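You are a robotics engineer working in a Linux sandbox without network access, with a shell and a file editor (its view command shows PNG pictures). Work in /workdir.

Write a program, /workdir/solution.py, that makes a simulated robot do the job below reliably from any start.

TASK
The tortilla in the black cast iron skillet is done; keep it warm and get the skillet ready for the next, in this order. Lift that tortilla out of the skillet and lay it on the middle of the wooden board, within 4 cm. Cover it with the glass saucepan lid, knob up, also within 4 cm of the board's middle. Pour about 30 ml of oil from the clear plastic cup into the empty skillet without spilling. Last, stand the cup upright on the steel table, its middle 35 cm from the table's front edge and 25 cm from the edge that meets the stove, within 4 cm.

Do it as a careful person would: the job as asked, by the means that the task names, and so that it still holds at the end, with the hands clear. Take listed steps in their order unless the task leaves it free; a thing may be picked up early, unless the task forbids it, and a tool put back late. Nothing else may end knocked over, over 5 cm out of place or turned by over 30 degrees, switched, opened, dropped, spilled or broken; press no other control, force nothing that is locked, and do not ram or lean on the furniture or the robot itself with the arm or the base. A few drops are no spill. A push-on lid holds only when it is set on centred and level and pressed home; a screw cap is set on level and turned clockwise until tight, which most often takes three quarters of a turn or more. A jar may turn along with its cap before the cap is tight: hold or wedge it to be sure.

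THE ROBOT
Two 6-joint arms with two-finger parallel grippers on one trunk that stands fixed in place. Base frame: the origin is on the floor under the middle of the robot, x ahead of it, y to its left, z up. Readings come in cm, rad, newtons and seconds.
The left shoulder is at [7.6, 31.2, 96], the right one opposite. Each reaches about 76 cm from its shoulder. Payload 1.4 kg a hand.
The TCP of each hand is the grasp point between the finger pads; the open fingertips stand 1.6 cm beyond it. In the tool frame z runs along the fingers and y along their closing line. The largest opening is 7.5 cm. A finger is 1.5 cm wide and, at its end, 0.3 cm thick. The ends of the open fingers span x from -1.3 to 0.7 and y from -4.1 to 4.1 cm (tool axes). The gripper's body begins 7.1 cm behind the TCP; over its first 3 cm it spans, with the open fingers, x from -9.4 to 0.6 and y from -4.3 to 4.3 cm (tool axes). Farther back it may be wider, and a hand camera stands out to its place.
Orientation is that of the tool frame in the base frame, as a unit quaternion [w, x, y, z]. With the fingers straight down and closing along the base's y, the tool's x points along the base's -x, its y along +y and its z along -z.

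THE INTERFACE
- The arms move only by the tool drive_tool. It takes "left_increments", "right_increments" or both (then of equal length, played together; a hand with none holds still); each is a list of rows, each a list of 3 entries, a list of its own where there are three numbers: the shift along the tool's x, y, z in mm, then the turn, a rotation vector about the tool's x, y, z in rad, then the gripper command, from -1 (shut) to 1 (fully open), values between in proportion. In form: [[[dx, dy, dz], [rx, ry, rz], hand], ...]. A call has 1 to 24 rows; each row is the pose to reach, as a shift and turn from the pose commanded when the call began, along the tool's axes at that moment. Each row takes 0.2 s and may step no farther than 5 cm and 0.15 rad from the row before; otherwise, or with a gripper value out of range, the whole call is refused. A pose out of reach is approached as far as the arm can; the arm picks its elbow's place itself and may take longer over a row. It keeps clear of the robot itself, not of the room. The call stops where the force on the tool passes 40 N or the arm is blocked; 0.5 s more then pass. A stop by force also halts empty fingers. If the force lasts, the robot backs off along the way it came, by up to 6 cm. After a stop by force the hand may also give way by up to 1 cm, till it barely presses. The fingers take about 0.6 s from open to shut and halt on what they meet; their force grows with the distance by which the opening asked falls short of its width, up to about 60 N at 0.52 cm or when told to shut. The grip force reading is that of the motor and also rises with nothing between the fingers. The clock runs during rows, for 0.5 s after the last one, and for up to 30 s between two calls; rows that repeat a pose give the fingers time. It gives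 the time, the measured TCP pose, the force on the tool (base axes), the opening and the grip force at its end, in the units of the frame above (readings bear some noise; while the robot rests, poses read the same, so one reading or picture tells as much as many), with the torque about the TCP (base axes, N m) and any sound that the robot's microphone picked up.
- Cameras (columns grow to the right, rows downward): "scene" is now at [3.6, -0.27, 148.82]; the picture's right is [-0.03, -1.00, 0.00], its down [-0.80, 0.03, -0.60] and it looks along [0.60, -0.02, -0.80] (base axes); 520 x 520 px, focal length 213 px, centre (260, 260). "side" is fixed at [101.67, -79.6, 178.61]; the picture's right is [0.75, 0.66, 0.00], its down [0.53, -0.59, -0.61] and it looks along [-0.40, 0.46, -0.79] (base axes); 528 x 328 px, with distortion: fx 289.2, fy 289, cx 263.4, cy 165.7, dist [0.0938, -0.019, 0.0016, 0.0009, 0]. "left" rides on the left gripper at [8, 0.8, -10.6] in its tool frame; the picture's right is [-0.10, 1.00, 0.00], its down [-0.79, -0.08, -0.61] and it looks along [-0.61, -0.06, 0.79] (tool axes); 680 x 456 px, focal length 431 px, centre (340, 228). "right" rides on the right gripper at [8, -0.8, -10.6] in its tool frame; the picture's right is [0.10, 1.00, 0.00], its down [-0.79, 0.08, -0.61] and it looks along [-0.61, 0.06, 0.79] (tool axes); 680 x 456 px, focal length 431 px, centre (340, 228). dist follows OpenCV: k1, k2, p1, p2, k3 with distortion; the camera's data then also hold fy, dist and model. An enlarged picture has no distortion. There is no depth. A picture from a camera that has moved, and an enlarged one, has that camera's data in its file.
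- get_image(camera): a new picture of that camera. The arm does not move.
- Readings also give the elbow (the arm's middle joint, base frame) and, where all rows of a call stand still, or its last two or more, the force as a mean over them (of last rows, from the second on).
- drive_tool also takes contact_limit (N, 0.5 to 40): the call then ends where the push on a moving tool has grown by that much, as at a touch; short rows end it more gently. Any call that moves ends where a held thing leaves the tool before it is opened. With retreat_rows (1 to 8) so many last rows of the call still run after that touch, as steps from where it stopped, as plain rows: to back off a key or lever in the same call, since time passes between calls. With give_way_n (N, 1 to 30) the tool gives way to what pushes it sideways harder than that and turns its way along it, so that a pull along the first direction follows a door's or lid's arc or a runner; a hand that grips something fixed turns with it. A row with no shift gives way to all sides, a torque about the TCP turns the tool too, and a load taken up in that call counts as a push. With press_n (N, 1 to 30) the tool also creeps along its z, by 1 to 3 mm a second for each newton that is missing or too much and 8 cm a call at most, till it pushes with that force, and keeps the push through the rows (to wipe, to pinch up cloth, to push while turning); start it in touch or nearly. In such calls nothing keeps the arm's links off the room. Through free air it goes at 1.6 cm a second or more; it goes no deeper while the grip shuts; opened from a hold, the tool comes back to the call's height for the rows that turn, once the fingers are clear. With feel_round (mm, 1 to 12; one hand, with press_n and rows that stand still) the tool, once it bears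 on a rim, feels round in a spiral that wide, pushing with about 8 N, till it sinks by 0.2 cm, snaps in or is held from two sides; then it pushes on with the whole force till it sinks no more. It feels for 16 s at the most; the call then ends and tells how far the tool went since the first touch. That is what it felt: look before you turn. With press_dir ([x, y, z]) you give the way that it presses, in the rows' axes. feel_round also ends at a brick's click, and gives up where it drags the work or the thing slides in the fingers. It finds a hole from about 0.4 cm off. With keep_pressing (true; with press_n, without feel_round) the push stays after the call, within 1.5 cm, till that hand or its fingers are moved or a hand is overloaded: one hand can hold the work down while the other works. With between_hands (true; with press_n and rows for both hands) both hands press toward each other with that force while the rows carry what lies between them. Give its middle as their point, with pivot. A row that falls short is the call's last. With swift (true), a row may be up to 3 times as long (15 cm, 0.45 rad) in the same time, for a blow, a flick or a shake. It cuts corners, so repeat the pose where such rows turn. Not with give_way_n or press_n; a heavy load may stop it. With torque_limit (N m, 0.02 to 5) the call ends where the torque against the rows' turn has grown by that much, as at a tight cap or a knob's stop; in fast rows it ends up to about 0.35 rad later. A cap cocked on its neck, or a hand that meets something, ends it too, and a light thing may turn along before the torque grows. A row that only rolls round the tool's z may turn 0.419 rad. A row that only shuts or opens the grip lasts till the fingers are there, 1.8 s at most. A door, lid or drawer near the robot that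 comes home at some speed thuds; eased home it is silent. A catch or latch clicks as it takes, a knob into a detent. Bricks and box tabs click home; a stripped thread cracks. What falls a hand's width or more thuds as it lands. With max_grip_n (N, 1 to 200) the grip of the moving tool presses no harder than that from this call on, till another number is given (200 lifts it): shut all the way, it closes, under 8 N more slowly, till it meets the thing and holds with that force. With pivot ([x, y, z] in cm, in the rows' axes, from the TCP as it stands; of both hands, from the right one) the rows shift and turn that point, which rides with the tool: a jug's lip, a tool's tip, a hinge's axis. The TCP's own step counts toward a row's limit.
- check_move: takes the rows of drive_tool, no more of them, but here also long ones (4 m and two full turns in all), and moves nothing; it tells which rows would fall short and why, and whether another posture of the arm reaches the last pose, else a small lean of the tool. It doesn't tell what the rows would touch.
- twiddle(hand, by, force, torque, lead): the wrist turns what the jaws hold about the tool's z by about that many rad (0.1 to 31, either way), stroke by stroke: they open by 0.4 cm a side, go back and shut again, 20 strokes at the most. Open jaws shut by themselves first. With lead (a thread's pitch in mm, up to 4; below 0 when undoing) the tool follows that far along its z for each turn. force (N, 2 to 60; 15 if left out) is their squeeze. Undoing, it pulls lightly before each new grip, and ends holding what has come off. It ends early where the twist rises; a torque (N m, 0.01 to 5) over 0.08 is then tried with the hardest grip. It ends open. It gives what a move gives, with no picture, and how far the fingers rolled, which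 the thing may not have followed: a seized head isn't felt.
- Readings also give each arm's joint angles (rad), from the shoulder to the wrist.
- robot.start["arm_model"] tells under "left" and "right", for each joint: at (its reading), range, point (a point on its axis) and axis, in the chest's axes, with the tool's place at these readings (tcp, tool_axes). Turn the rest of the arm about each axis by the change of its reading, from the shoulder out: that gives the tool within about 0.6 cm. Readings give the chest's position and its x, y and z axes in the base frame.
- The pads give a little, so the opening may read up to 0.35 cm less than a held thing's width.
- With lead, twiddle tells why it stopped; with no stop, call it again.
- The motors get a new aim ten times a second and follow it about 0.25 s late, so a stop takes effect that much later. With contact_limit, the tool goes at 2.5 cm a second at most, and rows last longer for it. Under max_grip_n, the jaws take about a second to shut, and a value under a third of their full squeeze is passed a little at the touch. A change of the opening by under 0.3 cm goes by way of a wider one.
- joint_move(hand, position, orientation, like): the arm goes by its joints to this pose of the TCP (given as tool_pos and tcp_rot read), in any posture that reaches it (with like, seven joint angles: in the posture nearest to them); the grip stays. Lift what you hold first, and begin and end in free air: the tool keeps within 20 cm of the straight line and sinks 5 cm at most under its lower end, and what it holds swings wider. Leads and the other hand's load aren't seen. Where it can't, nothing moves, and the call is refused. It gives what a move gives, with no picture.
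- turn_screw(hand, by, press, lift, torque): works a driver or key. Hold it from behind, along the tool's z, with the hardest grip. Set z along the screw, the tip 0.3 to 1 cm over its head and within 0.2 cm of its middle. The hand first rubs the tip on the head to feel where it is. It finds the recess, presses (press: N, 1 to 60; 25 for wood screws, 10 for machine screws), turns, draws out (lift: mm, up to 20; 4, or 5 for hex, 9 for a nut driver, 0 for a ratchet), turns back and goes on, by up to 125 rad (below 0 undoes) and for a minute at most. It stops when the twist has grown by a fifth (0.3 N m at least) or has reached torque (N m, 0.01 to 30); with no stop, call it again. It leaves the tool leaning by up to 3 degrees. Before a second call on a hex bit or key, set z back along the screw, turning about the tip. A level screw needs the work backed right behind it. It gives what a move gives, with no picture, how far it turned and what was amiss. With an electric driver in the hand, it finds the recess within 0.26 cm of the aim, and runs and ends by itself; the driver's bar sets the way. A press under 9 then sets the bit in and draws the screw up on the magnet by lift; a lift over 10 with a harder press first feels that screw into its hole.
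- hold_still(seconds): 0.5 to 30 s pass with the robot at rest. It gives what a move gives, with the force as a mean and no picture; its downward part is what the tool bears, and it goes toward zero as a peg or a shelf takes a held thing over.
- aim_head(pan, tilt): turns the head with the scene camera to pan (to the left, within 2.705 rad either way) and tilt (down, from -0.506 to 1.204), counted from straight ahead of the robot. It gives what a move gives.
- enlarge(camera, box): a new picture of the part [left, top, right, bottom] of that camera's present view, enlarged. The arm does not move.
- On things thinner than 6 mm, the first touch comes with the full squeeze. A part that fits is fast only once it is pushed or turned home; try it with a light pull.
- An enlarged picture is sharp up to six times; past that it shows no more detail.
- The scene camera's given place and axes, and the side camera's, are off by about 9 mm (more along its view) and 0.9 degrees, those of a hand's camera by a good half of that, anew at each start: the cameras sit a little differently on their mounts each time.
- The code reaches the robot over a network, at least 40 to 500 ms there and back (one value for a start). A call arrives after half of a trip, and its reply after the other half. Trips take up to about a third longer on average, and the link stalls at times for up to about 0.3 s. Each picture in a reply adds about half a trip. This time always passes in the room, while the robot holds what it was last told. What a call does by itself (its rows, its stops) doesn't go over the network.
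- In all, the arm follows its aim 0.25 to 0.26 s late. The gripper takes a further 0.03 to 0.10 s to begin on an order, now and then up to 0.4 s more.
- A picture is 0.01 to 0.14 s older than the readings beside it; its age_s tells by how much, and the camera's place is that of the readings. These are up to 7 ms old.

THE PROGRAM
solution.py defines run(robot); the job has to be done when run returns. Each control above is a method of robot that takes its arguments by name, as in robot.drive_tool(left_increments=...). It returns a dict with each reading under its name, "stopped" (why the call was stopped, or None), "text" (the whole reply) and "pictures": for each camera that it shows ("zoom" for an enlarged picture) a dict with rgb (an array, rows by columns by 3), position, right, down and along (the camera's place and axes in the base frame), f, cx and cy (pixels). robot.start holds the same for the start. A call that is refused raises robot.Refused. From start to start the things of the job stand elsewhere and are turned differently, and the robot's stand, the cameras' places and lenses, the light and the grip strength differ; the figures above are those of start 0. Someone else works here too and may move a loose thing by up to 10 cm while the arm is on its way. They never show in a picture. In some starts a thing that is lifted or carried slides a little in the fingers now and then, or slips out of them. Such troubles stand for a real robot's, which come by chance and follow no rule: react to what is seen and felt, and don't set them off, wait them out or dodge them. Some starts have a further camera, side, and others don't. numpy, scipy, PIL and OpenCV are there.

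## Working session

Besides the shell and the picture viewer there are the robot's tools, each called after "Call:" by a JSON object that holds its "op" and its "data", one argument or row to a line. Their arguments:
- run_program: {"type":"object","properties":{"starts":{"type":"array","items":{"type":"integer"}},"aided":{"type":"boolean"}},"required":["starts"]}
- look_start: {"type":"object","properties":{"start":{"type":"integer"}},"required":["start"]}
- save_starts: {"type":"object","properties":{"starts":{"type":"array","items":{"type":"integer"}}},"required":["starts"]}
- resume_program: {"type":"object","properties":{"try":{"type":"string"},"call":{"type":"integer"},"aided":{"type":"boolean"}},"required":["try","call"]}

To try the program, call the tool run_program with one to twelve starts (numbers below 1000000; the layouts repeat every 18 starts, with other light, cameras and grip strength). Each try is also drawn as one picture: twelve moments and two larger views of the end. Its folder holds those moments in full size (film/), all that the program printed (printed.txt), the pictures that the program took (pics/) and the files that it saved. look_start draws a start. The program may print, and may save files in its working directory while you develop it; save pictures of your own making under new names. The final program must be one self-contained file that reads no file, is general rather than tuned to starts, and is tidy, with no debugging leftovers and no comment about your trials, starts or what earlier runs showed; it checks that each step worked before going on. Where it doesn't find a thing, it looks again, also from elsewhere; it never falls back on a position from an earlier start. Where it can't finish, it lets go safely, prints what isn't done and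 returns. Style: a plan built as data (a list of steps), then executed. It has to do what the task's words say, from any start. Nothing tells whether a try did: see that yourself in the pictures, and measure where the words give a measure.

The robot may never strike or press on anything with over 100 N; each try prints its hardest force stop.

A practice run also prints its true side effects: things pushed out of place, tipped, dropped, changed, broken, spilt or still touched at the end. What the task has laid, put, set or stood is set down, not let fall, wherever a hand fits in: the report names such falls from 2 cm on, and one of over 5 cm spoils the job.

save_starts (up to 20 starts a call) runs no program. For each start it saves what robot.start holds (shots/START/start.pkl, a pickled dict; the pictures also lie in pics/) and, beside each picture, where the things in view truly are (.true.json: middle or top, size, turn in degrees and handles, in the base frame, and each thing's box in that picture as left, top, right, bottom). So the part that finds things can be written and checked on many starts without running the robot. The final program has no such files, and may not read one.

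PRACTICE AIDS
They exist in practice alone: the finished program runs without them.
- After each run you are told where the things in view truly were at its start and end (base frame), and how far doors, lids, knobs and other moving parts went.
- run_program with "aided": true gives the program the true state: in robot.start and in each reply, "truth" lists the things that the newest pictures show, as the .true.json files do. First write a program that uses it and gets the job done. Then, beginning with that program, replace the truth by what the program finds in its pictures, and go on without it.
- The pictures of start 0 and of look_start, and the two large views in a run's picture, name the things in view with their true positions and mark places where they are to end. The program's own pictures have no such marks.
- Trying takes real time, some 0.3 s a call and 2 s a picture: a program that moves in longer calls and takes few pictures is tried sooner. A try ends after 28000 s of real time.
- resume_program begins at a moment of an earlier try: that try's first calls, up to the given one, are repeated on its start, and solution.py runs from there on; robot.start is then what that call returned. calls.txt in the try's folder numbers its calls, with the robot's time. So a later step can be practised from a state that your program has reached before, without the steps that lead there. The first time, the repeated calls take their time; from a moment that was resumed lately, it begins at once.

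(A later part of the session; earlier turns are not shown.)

View /workdir/pics/m0.png

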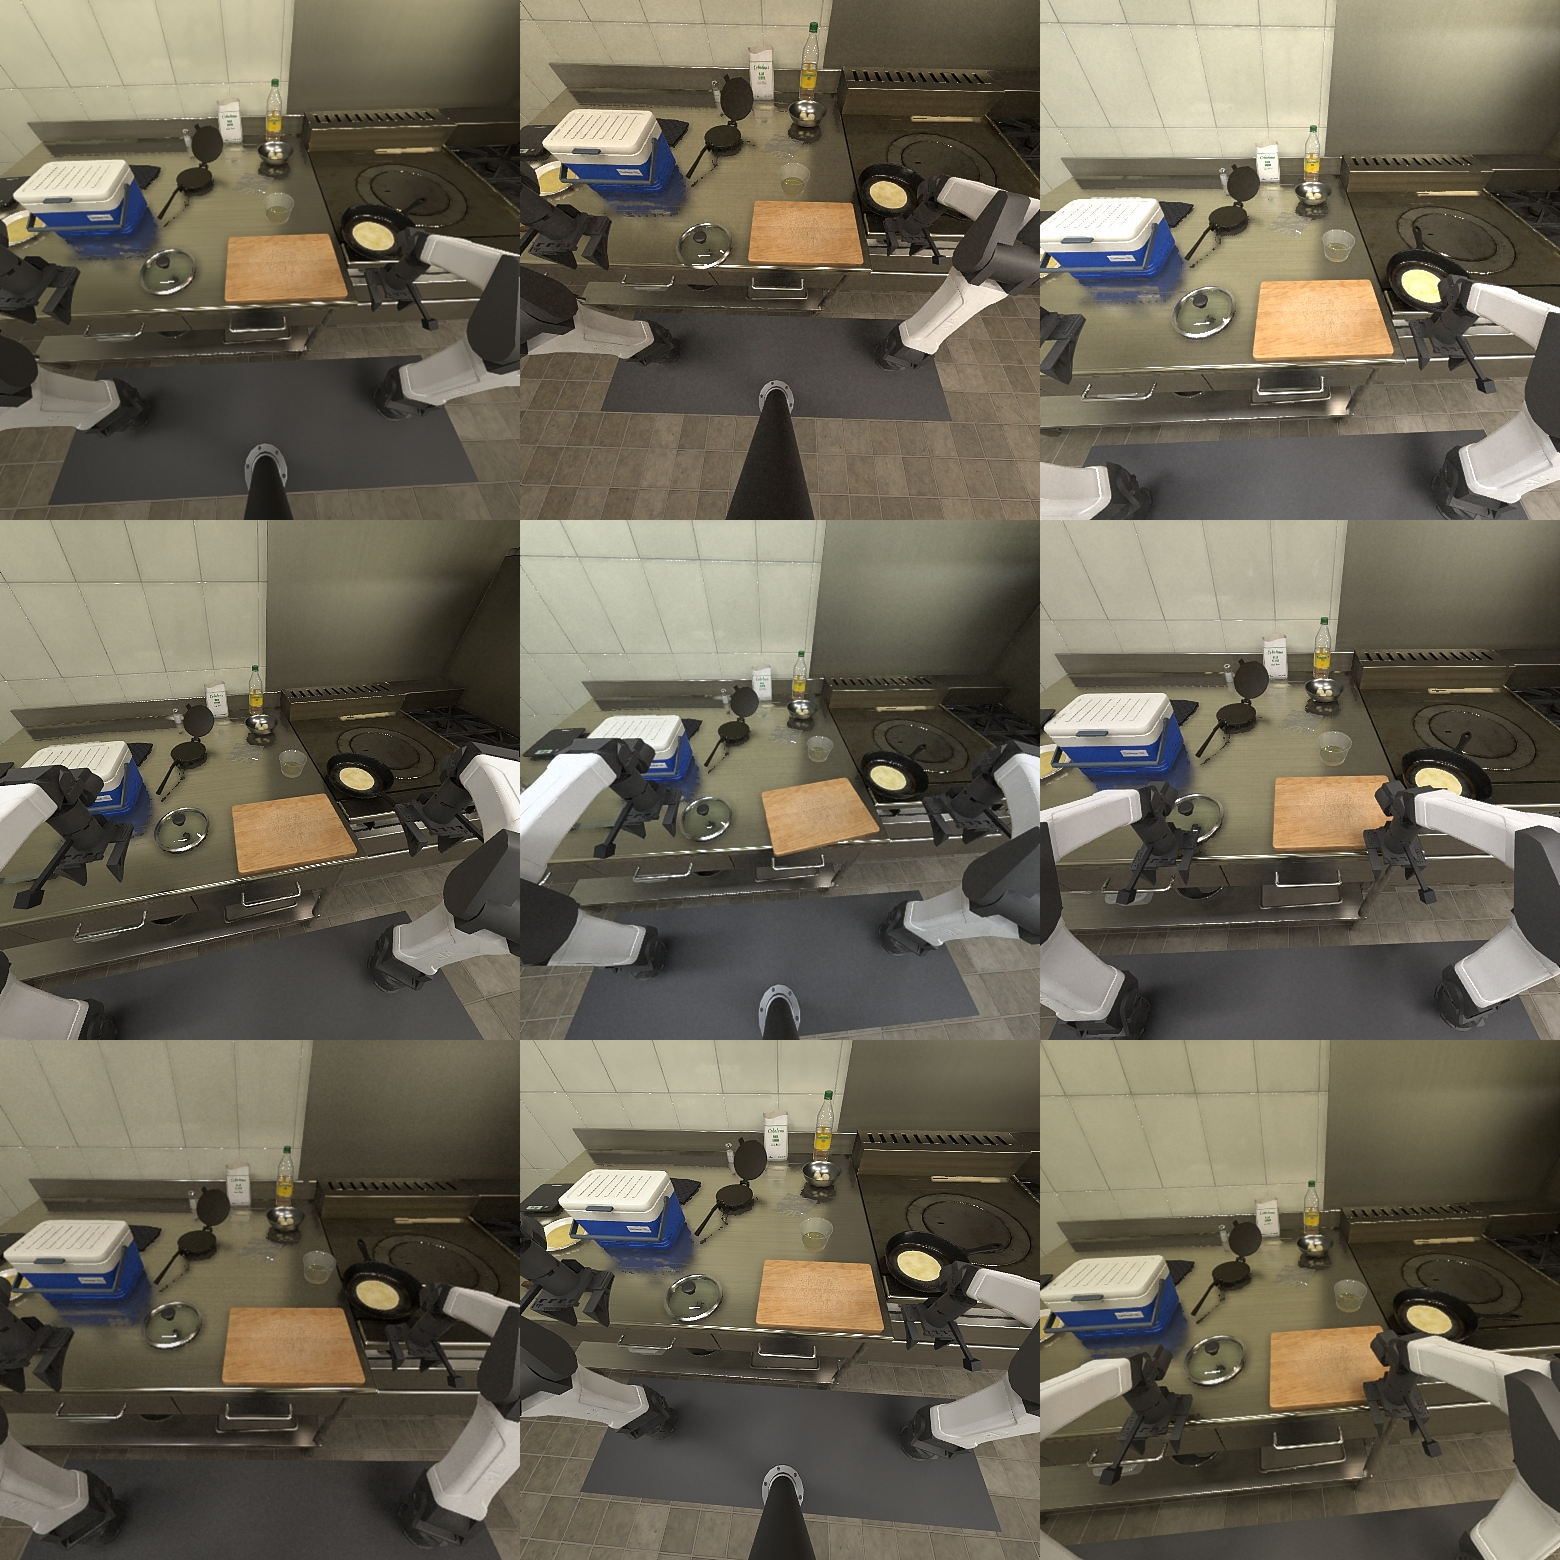

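View /workdir/pics/m1.png

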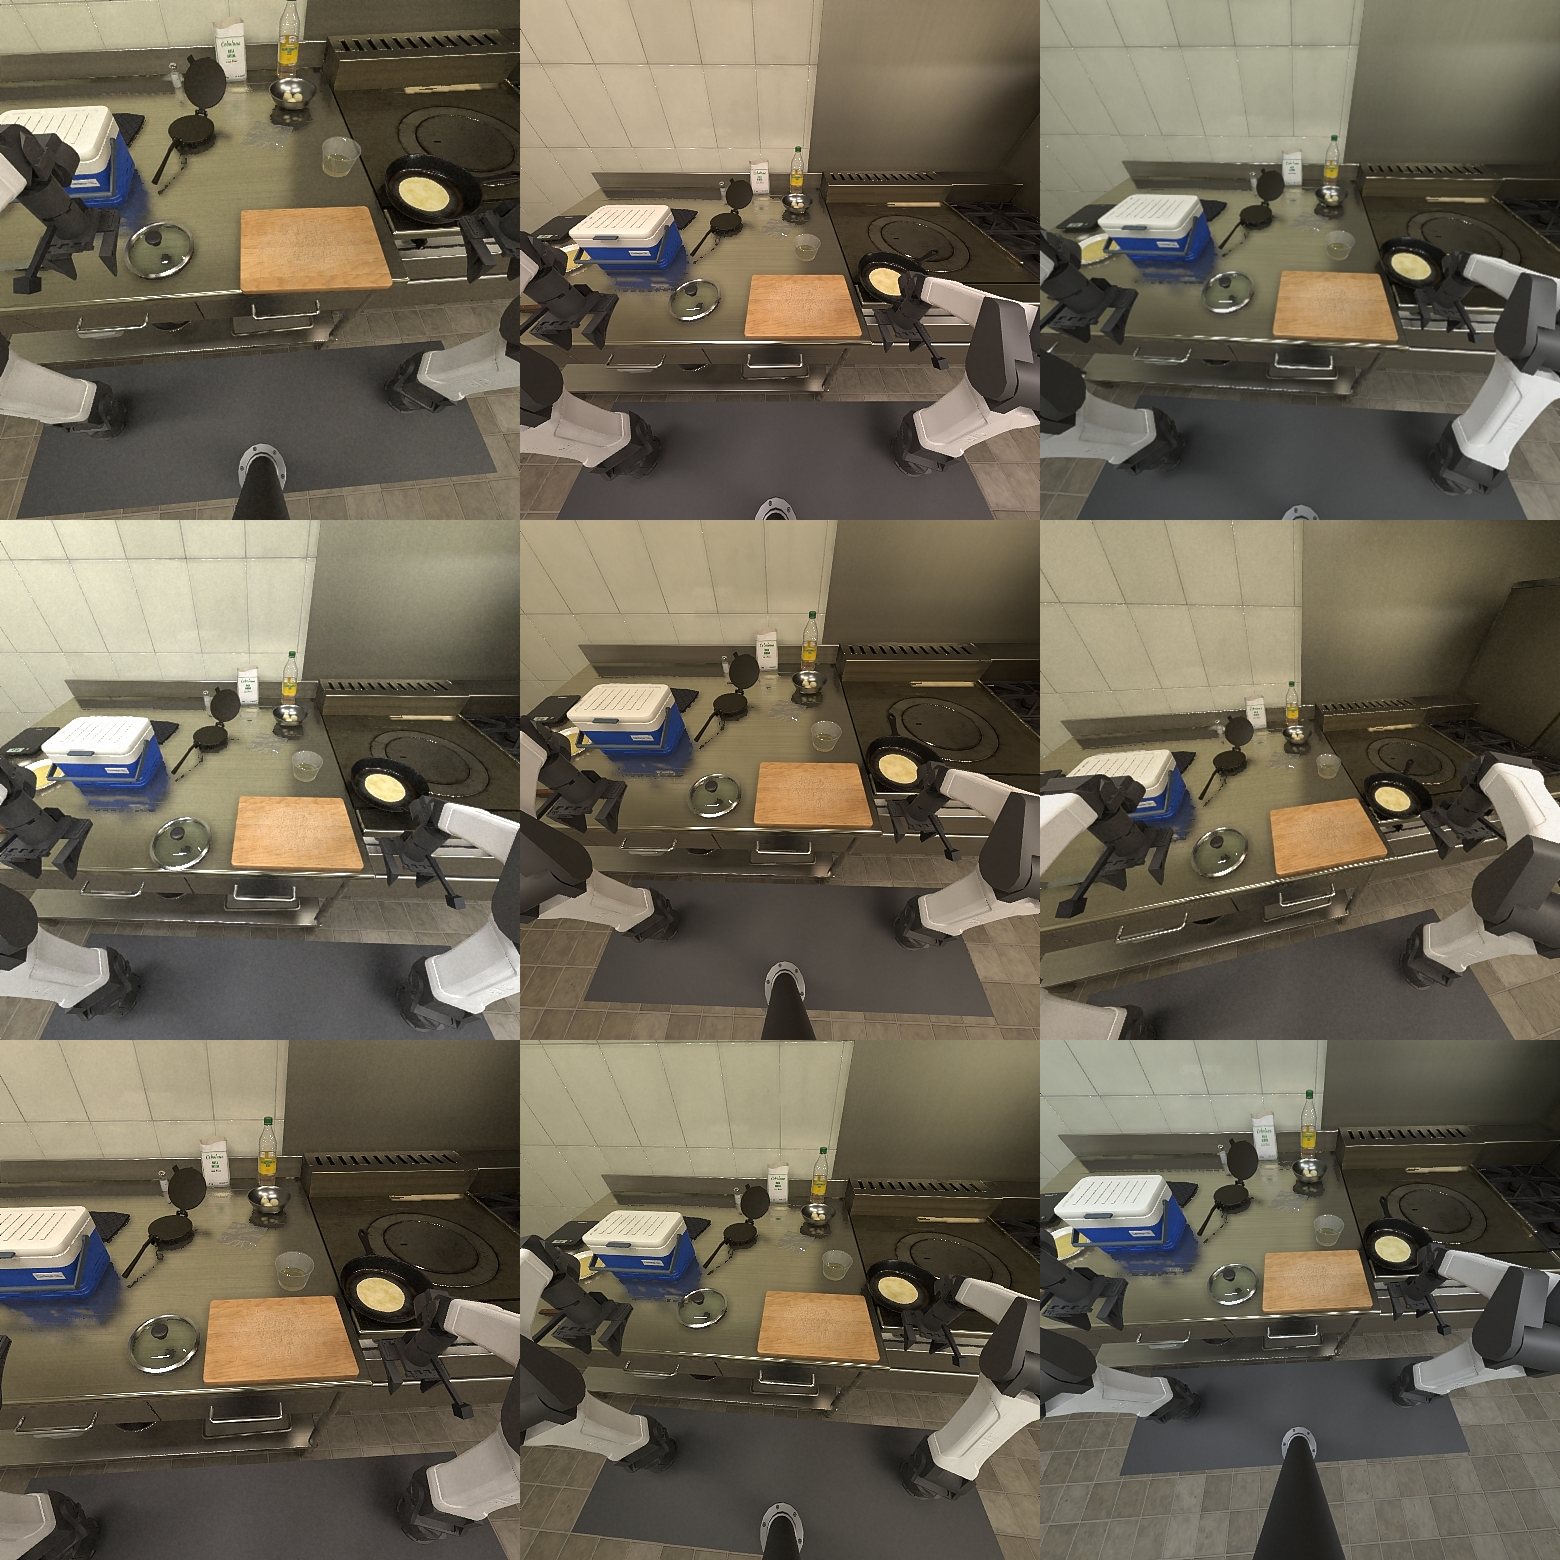

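```bash
mkdir -p /workdir/dev; cd /workdir/dev; cat > kin.py <<'E'
import numpy as np
from scipy.spatial.transform import Rotation as Rot
from scipy.optimize import least_squares
def unit(v):
    v=np.asarray(v,float); return v/np.linalg.norm(v)
def rot(axis,a):
    return Rot.from_rotvec(unit(axis)*a).as_matrix()
class Chain:
    def __init__(s,m,chest):
        s.idx=[i for i in range(7) if np.linalg.norm(m['axis'][i])>0.5]
        s.at=np.array(m['at'])[s.idx]; s.lo,s.hi=np.array(m['range'])[s.idx].T
        s.pt=np.array(m['point'])[s.idx]+chest; s.ax=np.array([unit(m['axis'][i]) for i in s.idx])
        s.tcp=np.array(m['tcp'])+chest
        s.R0=Rot.from_matrix(np.array(m['tool_axes']).T).as_matrix()
    def fk(s,q):
        R=np.eye(3);t=np.zeros(3);P=[];A=[]
        for p,a,d in zip(s.pt,s.ax,q-s.at):
            P.append(R@p+t);A.append(R@a)
            r=rot(a,d); t=t+R@(p-r@p); R=R@r
        return R@s.tcp+t,R@s.R0,np.array(P),np.array(A)
    def ik(s,p,R,q0=None,n=60):
        q=np.array([0,0.6,1.4,0.6,1.57,0]) if q0 is None else np.array(q0,float)
        for _ in range(n):
            pp,RR,P,A=s.fk(q)
            e=np.r_[p-pp,20*Rot.from_matrix(R@RR.T).as_rotvec()]
            if np.linalg.norm(e)<0.01:break
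            J=np.vstack([np.cross(A,pp-P).T,20*A.T])
            dq=J.T@np.linalg.solve(J@J.T+1.0*np.eye(6),e)
            q=np.clip(q+dq*min(1,0.4/np.abs(dq).max()),np.maximum(s.lo,[-9,-9,0.26,-9,-9,-9]),s.hi)
        return q,np.linalg.norm(e)
def frame(az,tilt,roll):
    z=np.array([np.sin(tilt)*np.cos(az),np.sin(tilt)*np.sin(az),-np.cos(tilt)])
    y=np.array([-np.sin(az),np.cos(az),0]); x=np.cross(y,z)
    return np.c_[x,y,z]@rot([0,0,1],roll)
E
python3 - <<'E'
import pickle,numpy as np
from kin import *
np.set_printoptions(precision=2,suppress=True)
s=pickle.load(open('../shots/0/start.pkl','rb'))
C={h:Chain(s['arm_model'][h],np.array(s['chest position'])) for h in ['left','right']}
for k in [1,3,5,6]:
    t=pickle.load(open(f'../shots/{k}/start.pkl','rb'))
    for h in C:
        q=np.array(t[h+'_joint angles'])[C[h].idx]
        print(k,h,C[h].fk(q)[0],t[h+'_tool_pos'])
c=C['right']
for z in [91,95,97,105]:
  for roll in [0,90]:
    out=[]
    for tilt in [0,10,20,30,40,50,60,70,80]:
        best=0;q=None
        for r in np.arange(40,80,0.5):
            q,e=c.ik(np.array([6+r,-30,z]),frame(0,np.radians(tilt),np.radians(roll)),q)
            if e<0.1 and q[2]>0.5: best=r
            elif best: break
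        out.append(best)
    print(z,roll,np.array(out))
E
```

```text
1 left [ 23.78  46.12 103.39] [23.77, 46.16, 103.39]
1 right [ 37.84 -40.86  88.42] [37.86, -40.87, 88.45]
3 left [ 30.62  29.83 103.31] [30.61, 29.78, 103.32]
3 right [ 23.77 -46.11 103.41] [23.81, -46.12, 103.42]
5 left [30.8  29.99 88.48] [30.79, 29.97, 88.49]
5 right [ 29.9  -24.41  88.41] [29.9, -24.44, 88.42]
6 left [ 24.85  47.16 102.73] [24.86, 47.13, 102.74]
6 right [ 37.58 -40.58  88.42] [37.62, -40.58, 88.46]
91 0 [44.5 49.  53.5 58.  62.5 66.5 70.5 73.5 75.5]
91 90 [48.5 53.5 58.  62.5 66.5 70.  73.  75.5 76.5]
95 0 [41.5 47.  51.5 56.  61.  65.5 69.5 72.5 75.5]
95 90 [45.5 51.5 56.  61.  65.  69.  72.5 75.  76.5]
97 0 [ 0.  46.  50.5 55.  60.  64.5 68.5 72.5 75. ]
97 90 [43.5 50.5 55.  60.  64.5 68.5 72.  74.5 76. ]
105 0 [ 0.   0.  45.  50.  55.  60.5 65.  69.5 73. ]
105 90 [ 0.  41.5 50.  55.  60.  65.  69.  72.5 74.5]
```

```bash
cd /workdir/dev; cat > base.py <<'E'
import json, pickle
np.set_printoptions(precision=2,suppress=True,linewidth=200)
def quat2R(q): return Rot.from_quat([q[1],q[2],q[3],q[0]]).as_matrix()
def R2quat(R):
    q=Rot.from_matrix(R).as_quat(); return [float(q[3]),*map(float,q[:3])]
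def project(pic,P):
    d=np.asarray(P,float)-pic['position']
    z=d@pic['along']
    return np.stack([pic['cx']+pic['f']*(d@pic['right'])/z,pic['cy']+pic['f']*(d@pic['down'])/z],-1)
class Bot:
    def __init__(s,robot):
        s.r=robot; s.last=robot.start; s.T={}; s.note(robot.start)
        s.cmd={h:s.pose(h) for h in ['left','right']}; s.grip={h:min(1,s.last[h+'_finger_gap']/3.75-1+0.01) for h in s.cmd}
    def note(s,r):
        if 'left_tool_pos' in r: s.last=r
        for t in (r.get('truth') or {}).get('things',[]) if isinstance(r.get('truth'),dict) else (r.get('truth') or []): s.T[t['name']]=t
        return r
    def pose(s,h): return np.array(s.last[h+'_tool_pos']),quat2R(s.last[h+'_tcp_rot'])
    def go(s,h,p=None,R=None,grip=None,step=3.0,turn=0.1,hold=1,**kw):
        p0,R0=s.cmd[h]; p=p0 if p is None else np.array(p,float); R=R0 if R is None else R
        g=s.grip[h] if grip is None else grip
        rv=Rot.from_matrix(R0.T@R).as_rotvec()
        n=max(1,int(np.ceil(max(np.linalg.norm(p-p0)/step,np.linalg.norm(rv)/turn))))
        poses=[(p0+(p-p0)*k/n,R0@Rot.from_rotvec(rv*k/n).as_matrix()) for k in range(1,n+1)]+[(p,R)]*hold
        return s.path(h,poses,g,**kw)
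    def path(s,h,poses,g,**kw):
        for i in range(0,len(poses),24):
            p0,R0=s.cmd[h]
            rows=[[list(map(float,10*R0.T@(p-p0))),list(map(float,Rot.from_matrix(R0.T@R).as_rotvec())),float(g)] for p,R in poses[i:i+24]]
            r=s.note(s.r.drive_tool(**{h+'_increments':rows},**kw))
            s.cmd[h]=poses[i:i+24][-1]; s.grip[h]=g
            if r['stopped']:
                print('STOP',r['stopped']); s.cmd[h]=s.pose(h); break
        p,R=s.pose(h)
        print(f"t={r['time']:.1f}",h,'cmd',poses[-1][0],'at',p,'dR',np.degrees(Rot.from_matrix(R@poses[-1][1].T).as_rotvec()),'F',r[h+'_contact_force'],'gap',r[h+'_finger_gap'],r[h+'_finger_force'])
        return r
    def zoom(s,P,rad,cam='scene'):
        pic=s.pic[cam]
        u=project(pic,P); w=pic['f']*rad/((np.array(P)-pic['position'])@pic['along'])
        H,W=pic['rgb'].shape[:2]
        box=[int(max(0,u[0]-w)),int(max(0,u[1]-w)),int(min(W,u[0]+w)),int(min(H,u[1]+w))]
        return s.note(s.r.enlarge(camera=cam,box=box))['pictures']['zoom']
    pic={}
    def look(s,cam='scene'):
        s.pic[cam]=s.note(s.r.get_image(camera=cam))['pictures'][cam]; return s.pic[cam]
E
cat > e1.py <<'E'
def run(robot):
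    b=Bot(robot)
    print(type(robot.start.get('truth')), robot.start.get('truth'))
    for h,y in (('right',-48),('left',48)):
        p,R=b.pose(h)
        r=b.go(h,[p[0],p[1],108])
        print(r['text']); print(r.keys(), list(r['pictures']))
        r=b.go(h,[24,y,108])
    r=b.note(robot.aim_head(pan=-0.2,tilt=0.85)); print(r['text'],list(r['pictures']))
    b.look()
    for n,rad in (('tortilla',22),('deli cup',10),('saucepan lid',14),('wooden board',28)):
        z=b.zoom(b.T[n]['centre'],rad); print(n,{k:(v.shape if k=='rgb' else v) for k,v in z.items()})
    print(b.T)
E
cat kin.py base.py e1.py > ../solution.py
```

```text
(no output)
```

Call:
{"op": "run_program", "data": {
  "starts": [0],
  "aided": true
}}

```text
start 0: the program ran to its end; ended at 9 s after 10 calls; force stops 0; side effects: none; picture: runs/002_start0/film.png
truly, at the start (base frame, cm): tortilla middle [56.0, -42.5, 90.6], its own corners [[59.5, -48.6, 90.6], [62.0, -39.1, 90.6], [52.5, -36.4, 90.6], [49.9, -46.0, 90.6]], 100% lying open; board top [44.0, -8.0, 92.2], turned -90.0 degrees; saucepan lid middle [44.1, 29.1, 92.9], turned 1.0 degrees; deli cup middle [68.1, -8.7, 93.8], turned 8.0 degrees; cast iron skillet middle [59.0, -48.3, 93.4], turned -59.0 degrees; steel table top [70.0, 48.1, 90.0], turned -90.0 degrees; hot plate knob middle [48.2, -44.0, 80.0], turned to 180.0 degrees (shut 0.0, open 180.0); wooden board middle [44.0, -8.0, 91.1], turned -90.0 degrees; middle drawer middle [46.9, 48.2, 75.4], slid to 0.0 (shut 0.0, open 38.0); cooler handle middle [60.7, 59.5, 100.0], turned to 112.0 degrees (shut 112.0, open 0.0); offset spatula middle [42.0, 74.9, 91.4], turned -90.0 degrees; right drawer middle [46.9, 0.9, 75.4], slid to 0.0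 (shut 0.0, open 38.0)
truly, at the end (base frame, cm): tortilla middle [56.0, -42.5, 90.6], its own corners [[59.5, -48.6, 90.6], [62.0, -39.1, 90.6], [52.5, -36.4, 90.6], [49.9, -46.0, 90.6]], 100% lying open; board top [44.0, -8.0, 92.2], turned -90.0 degrees; saucepan lid middle [44.1, 29.1, 92.9], turned 1.0 degrees; deli cup middle [68.1, -8.7, 93.8], turned 8.0 degrees; cast iron skillet middle [59.0, -48.3, 93.4], turned -59.0 degrees; steel table top [70.0, 48.1, 90.0], turned -90.0 degrees; hot plate knob middle [48.2, -44.0, 80.0], turned to 180.0 degrees (shut 0.0, open 180.0); middle drawer middle [46.9, 48.2, 75.4], slid to 0.0 (shut 0.0, open 38.0); cooler handle middle [60.7, 59.5, 100.0], turned to 112.0 degrees (shut 112.0, open 0.0); offset spatula middle [42.0, 74.9, 91.4], turned -90.0 degrees
truly, parts that move: hot plate knob turns from 0 (shut) to 180 (open) degrees: 180 at the start, 180 to 180 on the way, 180 at the end; middle drawer slides from 0 (shut) to 380 (open) mm: 0 at the start, 0 to 0 on the way, 0 at the end; cooler handle turns from 112 (shut) to 0 (open) degrees: 112 at the start, 112 to 112 on the way, 112 at the end; right drawer slides from 0 (shut) to 380 (open) mm: 0 at the start, 0 to 0 on the way, 0 at the end
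0.74,  0.15, -0.66]), 'along': array([ 0.65, -0.13, -0.75]), 'f': 1189.0, 'cx': 967.3, 'cy': 33.5, 'age_s': 0.019, 'rgb': (520, 520, 3)}
wooden board {'position': array([  3.9 ,  -1.71, 149.44]), 'right': array([-0.2 , -0.98,  0.  ]), 'down': array([-0.74,  0.15, -0.66]), 'along': array([ 0.65, -0.13, -0.75]), 'f': 654.3, 'cx': 276.9, 'cy': 186.2, 'age_s': 0.033, 'rgb': (520, 520, 3)}
{'tortilla': {'name': 'tortilla', 'centre': [56.0, -42.5, 90.6], 'corners': [[63.0, -42.5, 90.6], [57.0, -35.4, 90.6], [49.2, -41.6, 90.6], [56.0, -49.6, 90.6]], 'top_z': 90.6, 'own_corners': [[59.5, -48.6, 90.6], [62.0, -39.1, 90.6], [52.5, -36.4, 90.6], [49.9, -46.0, 90.6]], 'lies_open': 1.0}, 'board': {'name': 'board', 'top': [44.0, -8.0, 92.2], 'size': [33.1, 22.5], 'yaw': -90.0}, 'saucepan lid': {'name': 'saucepan lid', 'centre': [44.1, 29.1, 92.9], 'size': [18.0, 18.0, 5.8], 'yaw': 1.0, 'tilt': 0, 'foot_top_z': [90.0, 95.8], 'handles': [[44.1, 29.1, 95.2]]}, 'deli cup': {'name': 'deli cup', 'centre': [68.1, -8.7, 93.8], 'size': [11.6, 11.3, 7.7], 'yaw': 8.0, 'tilt': 0, 'foot_top_z': [90.0, 97.7]}, 'cast iron skillet': {'name': 'cast iron skillet', 'centre': [59.0, -48.3, 93.4], 'size': [38.3, 25.7, 6.8], 'yaw': -59.0, 'tilt': 0, 'foot_top_z': [90.0, 96.8]}, 'steel table': {'name': 'steel table', 'top': [70.0, 48.1, 90.0], 'size': [150.0, 76.0], 'yaw': -90.0}, 'hot plate knob': {'name': 'hot plate knob', 'centre': [48.2, -44.0, 80.0], 'handles': [[47.0, -44.0, 80.0]], 'moves': 'turns', 'axis': [-1.0, 0.0, 0.0], 'pivot': [49.8, -44.0, 80.0], 'now': 180.0, 'shut_open': [0.0, 180.0]}, 'wooden board': {'name': 'wooden board', 'centre': [44.0, -8.0, 91.1], 'size': [36.0, 25.0, 2.2], 'yaw': -90.0, 'tilt': 0, 'foot_top_z': [90.0, 92.2]}, 'middle drawer': {'name': 'middle drawer', 'centre': [46.9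, 48.2, 75.4], 'handles': [[27.4, 48.1, 78.5]], 'moves': 'slides', 'axis': [-1.0, 0.0, 0.0], 'now': 0.0, 'shut_open': [0.0, 38.0]}, 'cooler handle': {'name': 'cooler handle', 'centre': [60.7, 59.5, 100.0], 'handles': [[57.0, 59.5, 98.5]], 'moves': 'turns', 'axis': [0.0, -1.0, 0.0], 'pivot': [70.5, 59.5, 104.0], 'now': 112.0, 'shut_open': [112.0, 0.0]}, 'offset spatula': {'name': 'offset spatula', 'centre': [42.0, 74.9, 91.4], 'size': [27.4, 2.6, 2.8], 'yaw': -90.0, 'tilt': 6, 'foot_top_z': [88.7, 94.1]}, 'right drawer': {'name': 'right drawer', 'centre': [46.9, 0.9, 75.4], 'handles': [[27.4, 0.8, 78.5]], 'moves': 'slides', 'axis': [-1.0, 0.0, 0.0], 'now': 0.0, 'shut_open': [0.0, 38.0]}}
```

```bash
cd /workdir/runs/002_start0; ls -R . | head -60; cut -c1-260 printed.txt | head -90; cat calls.txt | cut -c1-200
```

```text
.:
calls.txt
film
film.png
pics
printed.txt
solution.py

./film:
00_0s.png
01_0s.png
02_6s.png
03_6s.png
04_6s.png
05_6s.png
06_7s.png
07_7s.png
08_7s.png
09_7s.png
10_9s.png
11_9s.png

./pics:
000_left.json
000_left.png
000_right.json
000_right.png
000_scene.json
000_scene.png
000_side.json
000_side.png
007_scene.json
007_scene.png
008_zoom.json
008_zoom.png
009_zoom.json
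009_zoom.png
010_zoom.json
010_zoom.png
011_zoom.json
011_zoom.png
<class 'list'> [{'name': 'tortilla', 'centre': [56.0, -42.5, 90.6], 'corners': [[63.0, -42.5, 90.6], [57.0, -35.4, 90.6], [49.2, -41.6, 90.6], [56.0, -49.6, 90.6]], 'top_z': 90.6, 'own_corners': [[59.5, -48.6, 90.6], [62.0, -39.1, 90.6], [52.5, -36.4, 90.6], [
t=1.9 right cmd [ 29.   -37.72 108.  ] at [ 29.01 -37.59 103.22] dR [-0.11 -0.34  0.  ] F [1.4, 0.2, 0.7] gap 7.49 0.2
time: 1.9
left_tool_pos: [23.62, 46.29, 103.44]
left_tcp_rot: [-0.002, -0.003, 1.0, 0.004]
left_contact_force: [0.2, 0.9, 0.5]
left_moment: [0.0, 0.0, -0.01]
left_finger_gap: 7.49
left_finger_force: 0.1
left_joint angles: [-0.632, 0.024, 0.0, 1.585, 1.531, 1.58, -0.627]
left_elbow: [8.1, 31.61, 122.39]
right_tool_pos: [29.01, -37.59, 103.22]
right_tcp_rot: [-0.002, -0.005, 1.0, -0.003]
right_contact_force: [1.4, 0.2, 0.7]
right_moment: [0.01, 0.03, 0.04]
right_finger_gap: 7.49
right_finger_force: 0.2
right_joint angles: [-0.265, 0.066, 0.0, 1.55, 1.527, 1.578, -0.276]
right_elbow: [9.6, -30.99, 122.31]
right hand out of reach, approached as far as the arm can: row 6 (row 6: joint 4 at its end (1 is at the shoulder); short by 2.1 cm and 0.0 rad)
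right joints allow a turn about the tool's z of: [2.269, -1.571]
chest position: [-0.0, 0.01, 95.99]
chest axes: [[1.0, 0.0, 0.0], [0.0, 1.0, 0.0], [0.0, 0.0, 1.0]]
head pan, tilt: [-0.033, 0.922]
dict_keys(['stopped', 'text', 'time', 'left_tool_pos', 'left_tcp_rot', 'left_contact_force', 'left_moment', 'left_finger_gap', 'left_finger_force', 'left_joint angles', 'left_elbow', 'right_tool_pos', 'right_tcp_rot', 'right_contact_force', 'right_moment', 'ri
t=3.6 right cmd [ 24. -48. 108.] at [ 23.92 -47.99 103.15] dR [-0.23 -0.   -0.23] F [-1.9, 2.5, -2.6] gap 7.49 0.1
t=4.5 left cmd [ 23.62  46.28 108.  ] at [ 23.62  46.29 103.44] dR [0. 0. 0.] F [0.3, 0.0, -0.8] gap 7.49 0.1
time: 4.5
left_tool_pos: [23.62, 46.29, 103.44]
left_tcp_rot: [-0.002, -0.003, 1.0, 0.004]
left_contact_force: [0.3, 0.0, -0.8]
left_moment: [-0.02, -0.02, -0.03]
left_finger_gap: 7.49
left_finger_force: 0.1
left_joint angles: [-0.632, 0.024, 0.0, 1.585, 1.531, 1.58, -0.627]
left_elbow: [8.1, 31.61, 122.39]
left hand out of reach, approached as far as the arm can: row 1 (row 1: joint 4 at its end (1 is at the shoulder); short by 2.3 cm and 0.0 rad)
right_tool_pos: [23.93, -47.99, 103.15]
right_tcp_rot: [-0.005, -0.003, 1.0, -0.004]
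right_contact_force: [-2.0, 2.5, -1.4]
right_moment: [0.02, 0.05, -0.06]
right_finger_gap: 7.49
right_finger_force: 0.0
right_joint angles: [-0.67, 0.073, 0.0, 1.545, 1.525, 1.583, -0.675]
right_elbow: [9.1, -32.48, 122.3]
left joints allow a turn about the tool's z of: [1.047, -2.443]
chest position: [-0.0, 0.01, 95.99]
chest axes: [[1.0, 0.0, 0.0], [0.0, 1.0, 0.0], [0.0, 0.0, 1.0]]
head pan, tilt: [-0.033, 0.922]
dict_keys(['stopped', 'text', 'time', 'left_tool_pos', 'left_tcp_rot', 'left_contact_force', 'left_moment', 'left_finger_gap', 'left_finger_force', 'left_joint angles', 'left_elbow', 'left hand out of reach, approached as far as the arm can', 'right_tool_pos',
t=5.6 left cmd [ 24.  48. 108.] at [ 23.92  47.72 103.41] dR [0. 0. 0.] F [-2.8, -2.9, -2.7] gap 7.49 0.0
time: 7.0
left_tool_pos: [23.93, 47.73, 103.41]
left_tcp_rot: [-0.003, -0.003, 1.0, 0.004]
left_contact_force: [-1.6, -3.3, -2.3]
left_moment: [0.0, 0.01, 0.03]
left_finger_gap: 7.49
left_finger_force: 0.0
left_joint angles: [-0.667, 0.068, 0.0, 1.541, 1.532, 1.581, -0.66]
left_elbow: [9.0, 32.3, 122.31]
right_tool_pos: [23.93, -48.0, 103.16]
right_tcp_rot: [-0.005, -0.003, 1.0, -0.004]
right_contact_force: [-1.1, 2.0, -1.2]
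right_moment: [0.0, 0.04, -0.07]
right_finger_gap: 7.49
right_finger_force: 0.0
right_joint angles: [-0.67, 0.073, 0.0, 1.545, 1.525, 1.583, -0.675]
right_elbow: [9.1, -32.48, 122.3]
chest position: [-0.0, 0.01, 95.99]
chest axes: [[1.0, 0.0, 0.0], [0.0, 1.0, 0.0], [0.0, 0.0, 1.0]]
head pan, tilt: [-0.199, 0.848] []
tortilla {'position': array([  3.9 ,  -1.71, 149.44]), 'right': array([-0.2 , -0.98,  0.  ]), 'down': array([-0.74,  0.15, -0.66]), 'along': array([ 0.65, -0.13, -0.75]), 'f': 978.6, 'cx': -87.4, 'cy': 326.7, 'age_s': 0.033, 'rgb': (520, 520, 3)}
deli cup {'position': array([  3.9 ,  -1.71, 149.44]), 'right': array([-0.2 , -0.98,  0.  ]), 'down': array([-0.74,  0.15, -0.66]), 'along': array([ 0.65, -0.13, -0.75]), 'f': 2168.2, 'cx': 412.9, 'cy': 560.8, 'age_s': 0.018, 'rgb': (520, 520, 3)}
saucepan lid {'position': array([  3.9 ,  -1.71, 149.44]), 'right': array([-0.2 , -0.98,  0.  ]), 'down': array([-0.74,  0.15, -0.66]), 'along': array([ 0.65, -0.13, -0.75]), 'f': 1189.0, 'cx': 967.3, 'cy': 33.5, 'age_s': 0.019, 'rgb': (520, 520, 3)}
wooden board {'position': array([  3.9 ,  -1.71, 149.44]), 'right': array([-0.2 , -0.98,  0.  ]), 'down': array([-0.74,  0.15, -0.66]), 'along': array([ 0.65, -0.13, -0.75]), 'f': 654.3, 'cx': 276.9, 'cy': 186.2, 'age_s': 0.033, 'rgb': (520, 520, 3)}
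{'tortilla': {'name': 'tortilla', 'centre': [56.0, -42.5, 90.6], 'corners': [[63.0, -42.5, 90.6], [57.0, -35.4, 90.6], [49.2, -41.6, 90.6], [56.0, -49.6, 90.6]], 'top_z': 90.6, 'own_corners': [[59.5, -48.6, 90.6], [62.0, -39.1, 90.6], [52.5, -36.4, 90.6], [49.
1 1.9 s drive_tool
2 3.6 s drive_tool
3 4.5 s drive_tool
4 5.6 s drive_tool
5 7.0 s aim_head
6 7.2 s get_image
7 7.5 s enlarge
8 7.9 s enlarge
9 8.2 s enlarge
10 8.4 s enlarge
```

View /workdir/runs/002_start0/film.png

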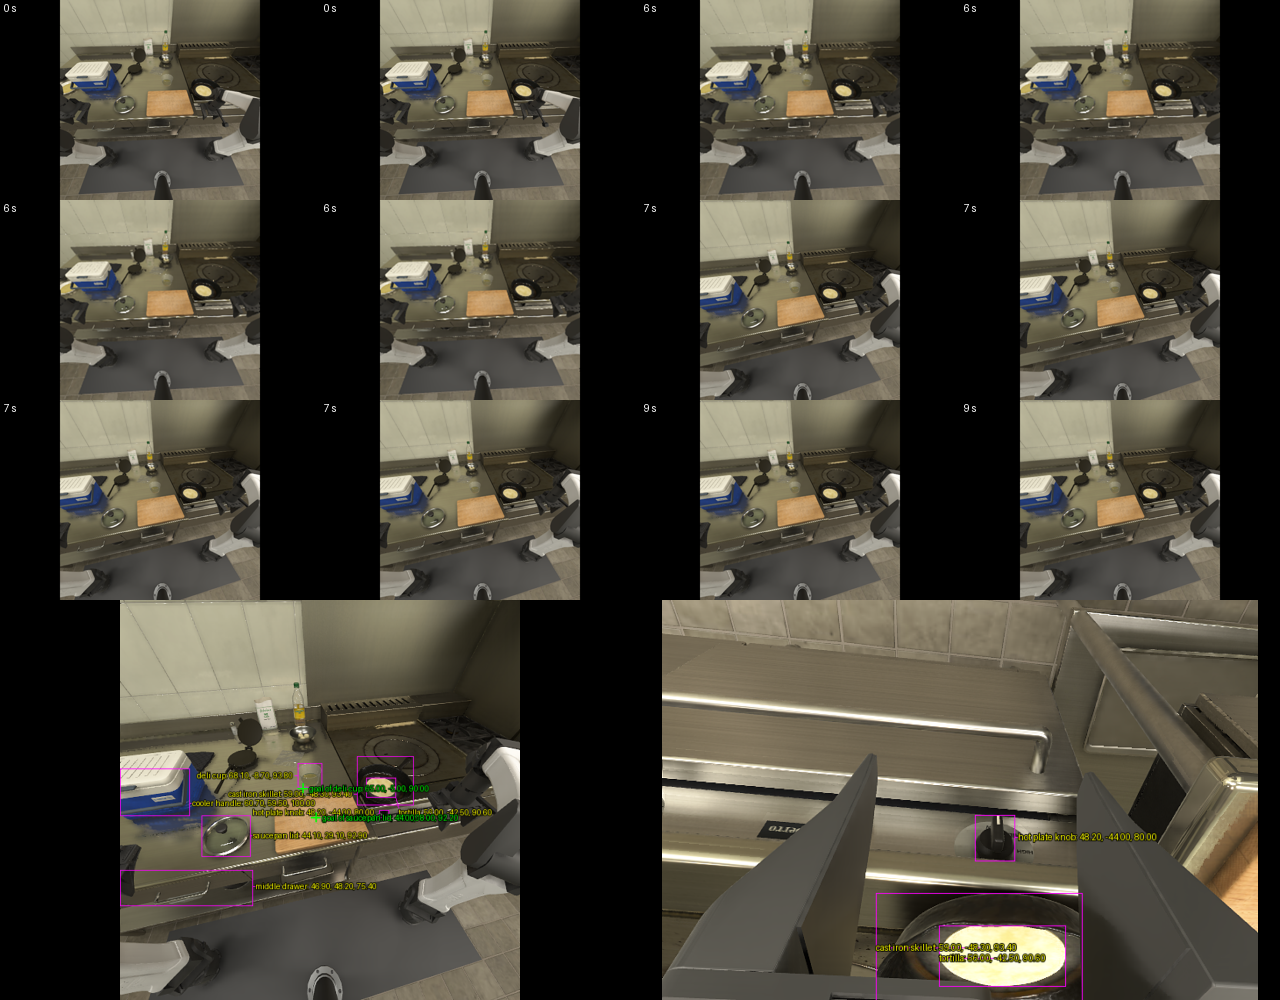

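```bash
cd /workdir; cat > dev/mont.py <<'E'
import sys
from PIL import Image, ImageDraw
out=sys.argv[1]; cols=int(sys.argv[2]); size=int(sys.argv[3]); fs=sys.argv[4:]
ims=[Image.open(f).convert('RGB') for f in fs]
ims=[im.resize((size,int(size*im.height/im.width)),Image.LANCZOS) for im in ims]
h=max(im.height for im in ims); rows=(len(ims)+cols-1)//cols
W=Image.new('RGB',(cols*size,rows*h))
for i,(im,f) in enumerate(zip(ims,fs)):
    ImageDraw.Draw(im).text((3,3),'/'.join(x for x in f.split('/')[-3:] if x!='pics'),fill=(255,255,0))
    W.paste(im,(i%cols*size,i//cols*h))
W.save(out)
E
python3 dev/mont.py pics/a.png 2 700 runs/002_start0/pics/0{08,09,10,11}_zoom.png
```

```text
(no output)
```

View /workdir/pics/a.png

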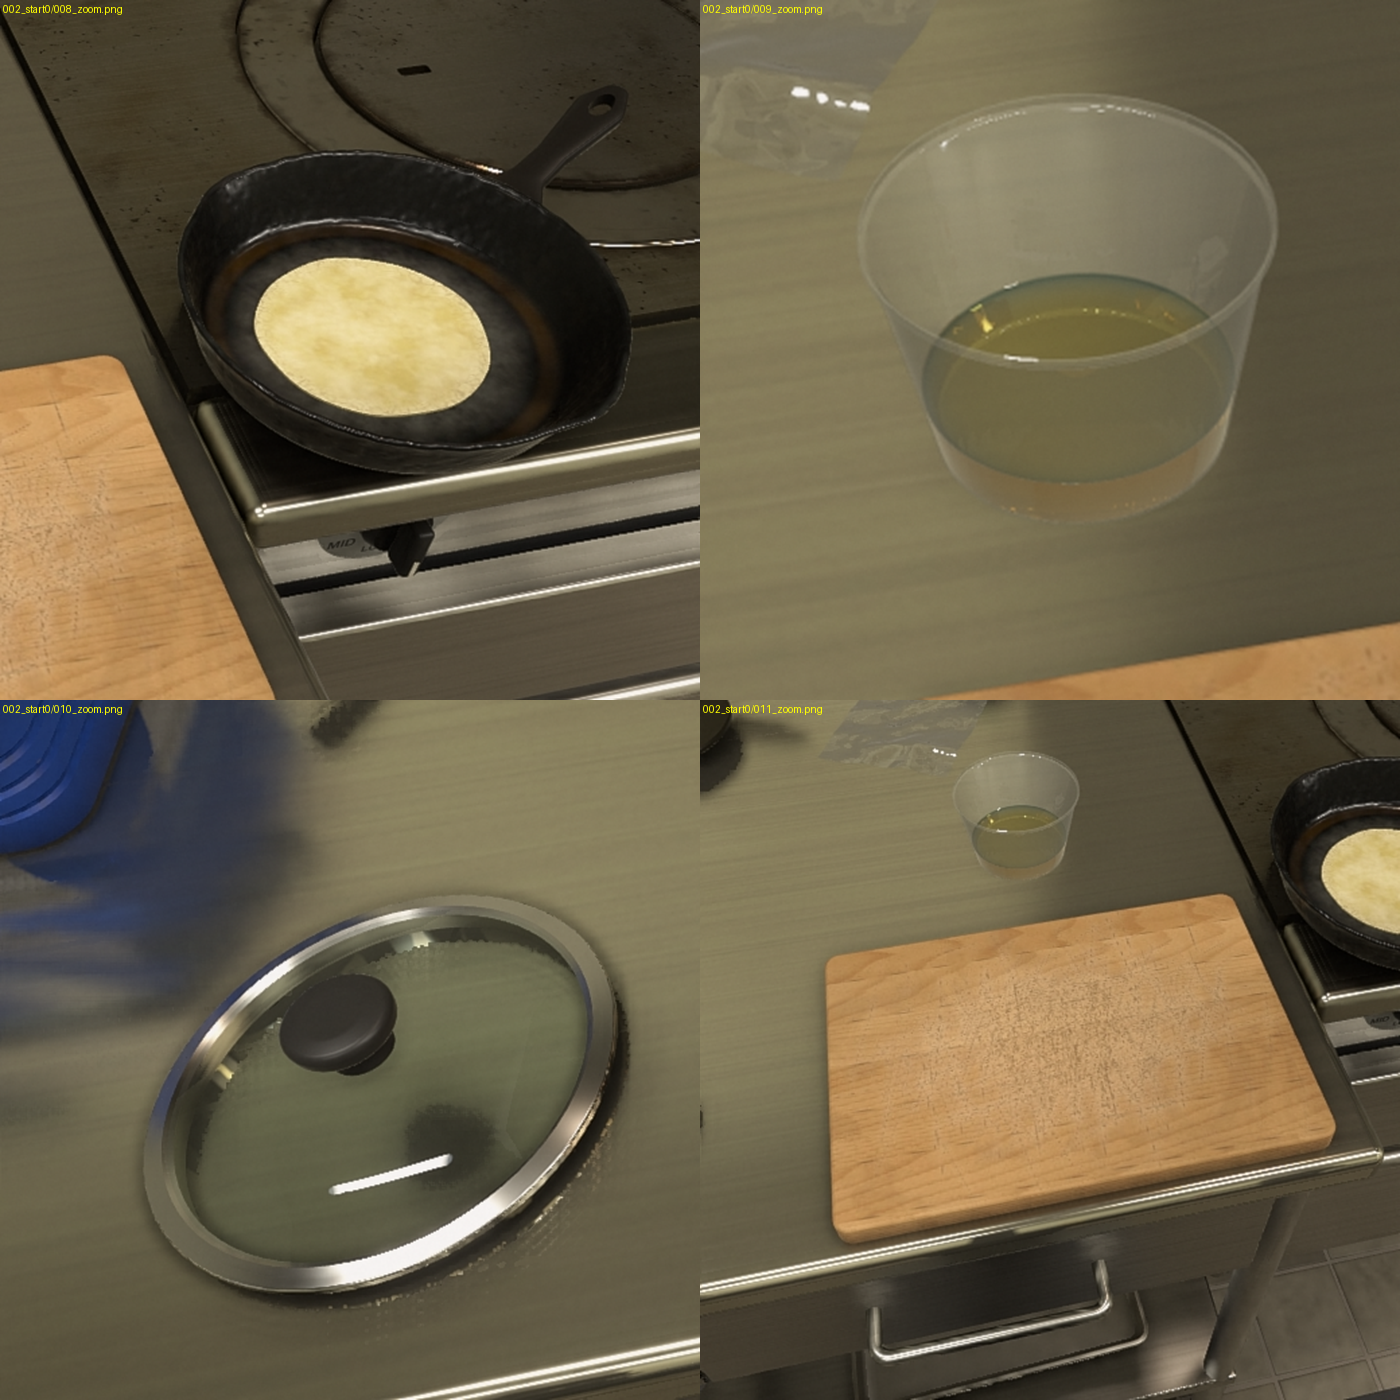

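```bash
cd /workdir/dev; cat > e2.py <<'E'
D=np.radians
def tort(b):
    t=b.T['tortilla']; print('  TORT',t['centre'],t['top_z'],t['lies_open'],t['own_corners'])
def run(robot):
    b=Bot(robot); h='right'
    p,R=b.pose(h)
    b.go(h,[p[0],p[1],102])
    b.note(robot.aim_head(pan=-0.4,tilt=0.85)); b.look()
    c=np.array(b.T['tortilla']['centre']); az=np.arctan2(c[1]+30,c[0]-6)
    u=np.array([np.cos(az),np.sin(az),0])
    R=frame(az,D(20),0)
    g=c-3*u
    b.go(h,np.r_[(g-4*u)[:2],104],R,grip=0.3)
    b.look('right')
    b.go(h,np.r_[g[:2],94],R)
    b.look('right'); b.zoom(c,18)
    r=b.go(h,hold=8,press_n=4); print(r['text'])
    b.cmd[h]=b.pose(h)
    b.look('right'); b.zoom(c,18); tort(b)
    r=b.go(h,hold=8,press_n=4,grip=-1); print(r['text'])
    b.cmd[h]=b.pose(h)
    b.look('right'); b.zoom(c,18); tort(b)
    b.go(h,b.cmd[h][0]+[0,0,5],step=1)
    b.look('right'); b.zoom(c,18); tort(b)
    b.go(h,np.r_[g[:2],108],frame(az,D(30),0),step=1.5)
    b.look('right'); b.zoom(c+[0,0,10],18); tort(b)
E
cat kin.py base.py e2.py > ../solution.py
```

```text
(no output)
```

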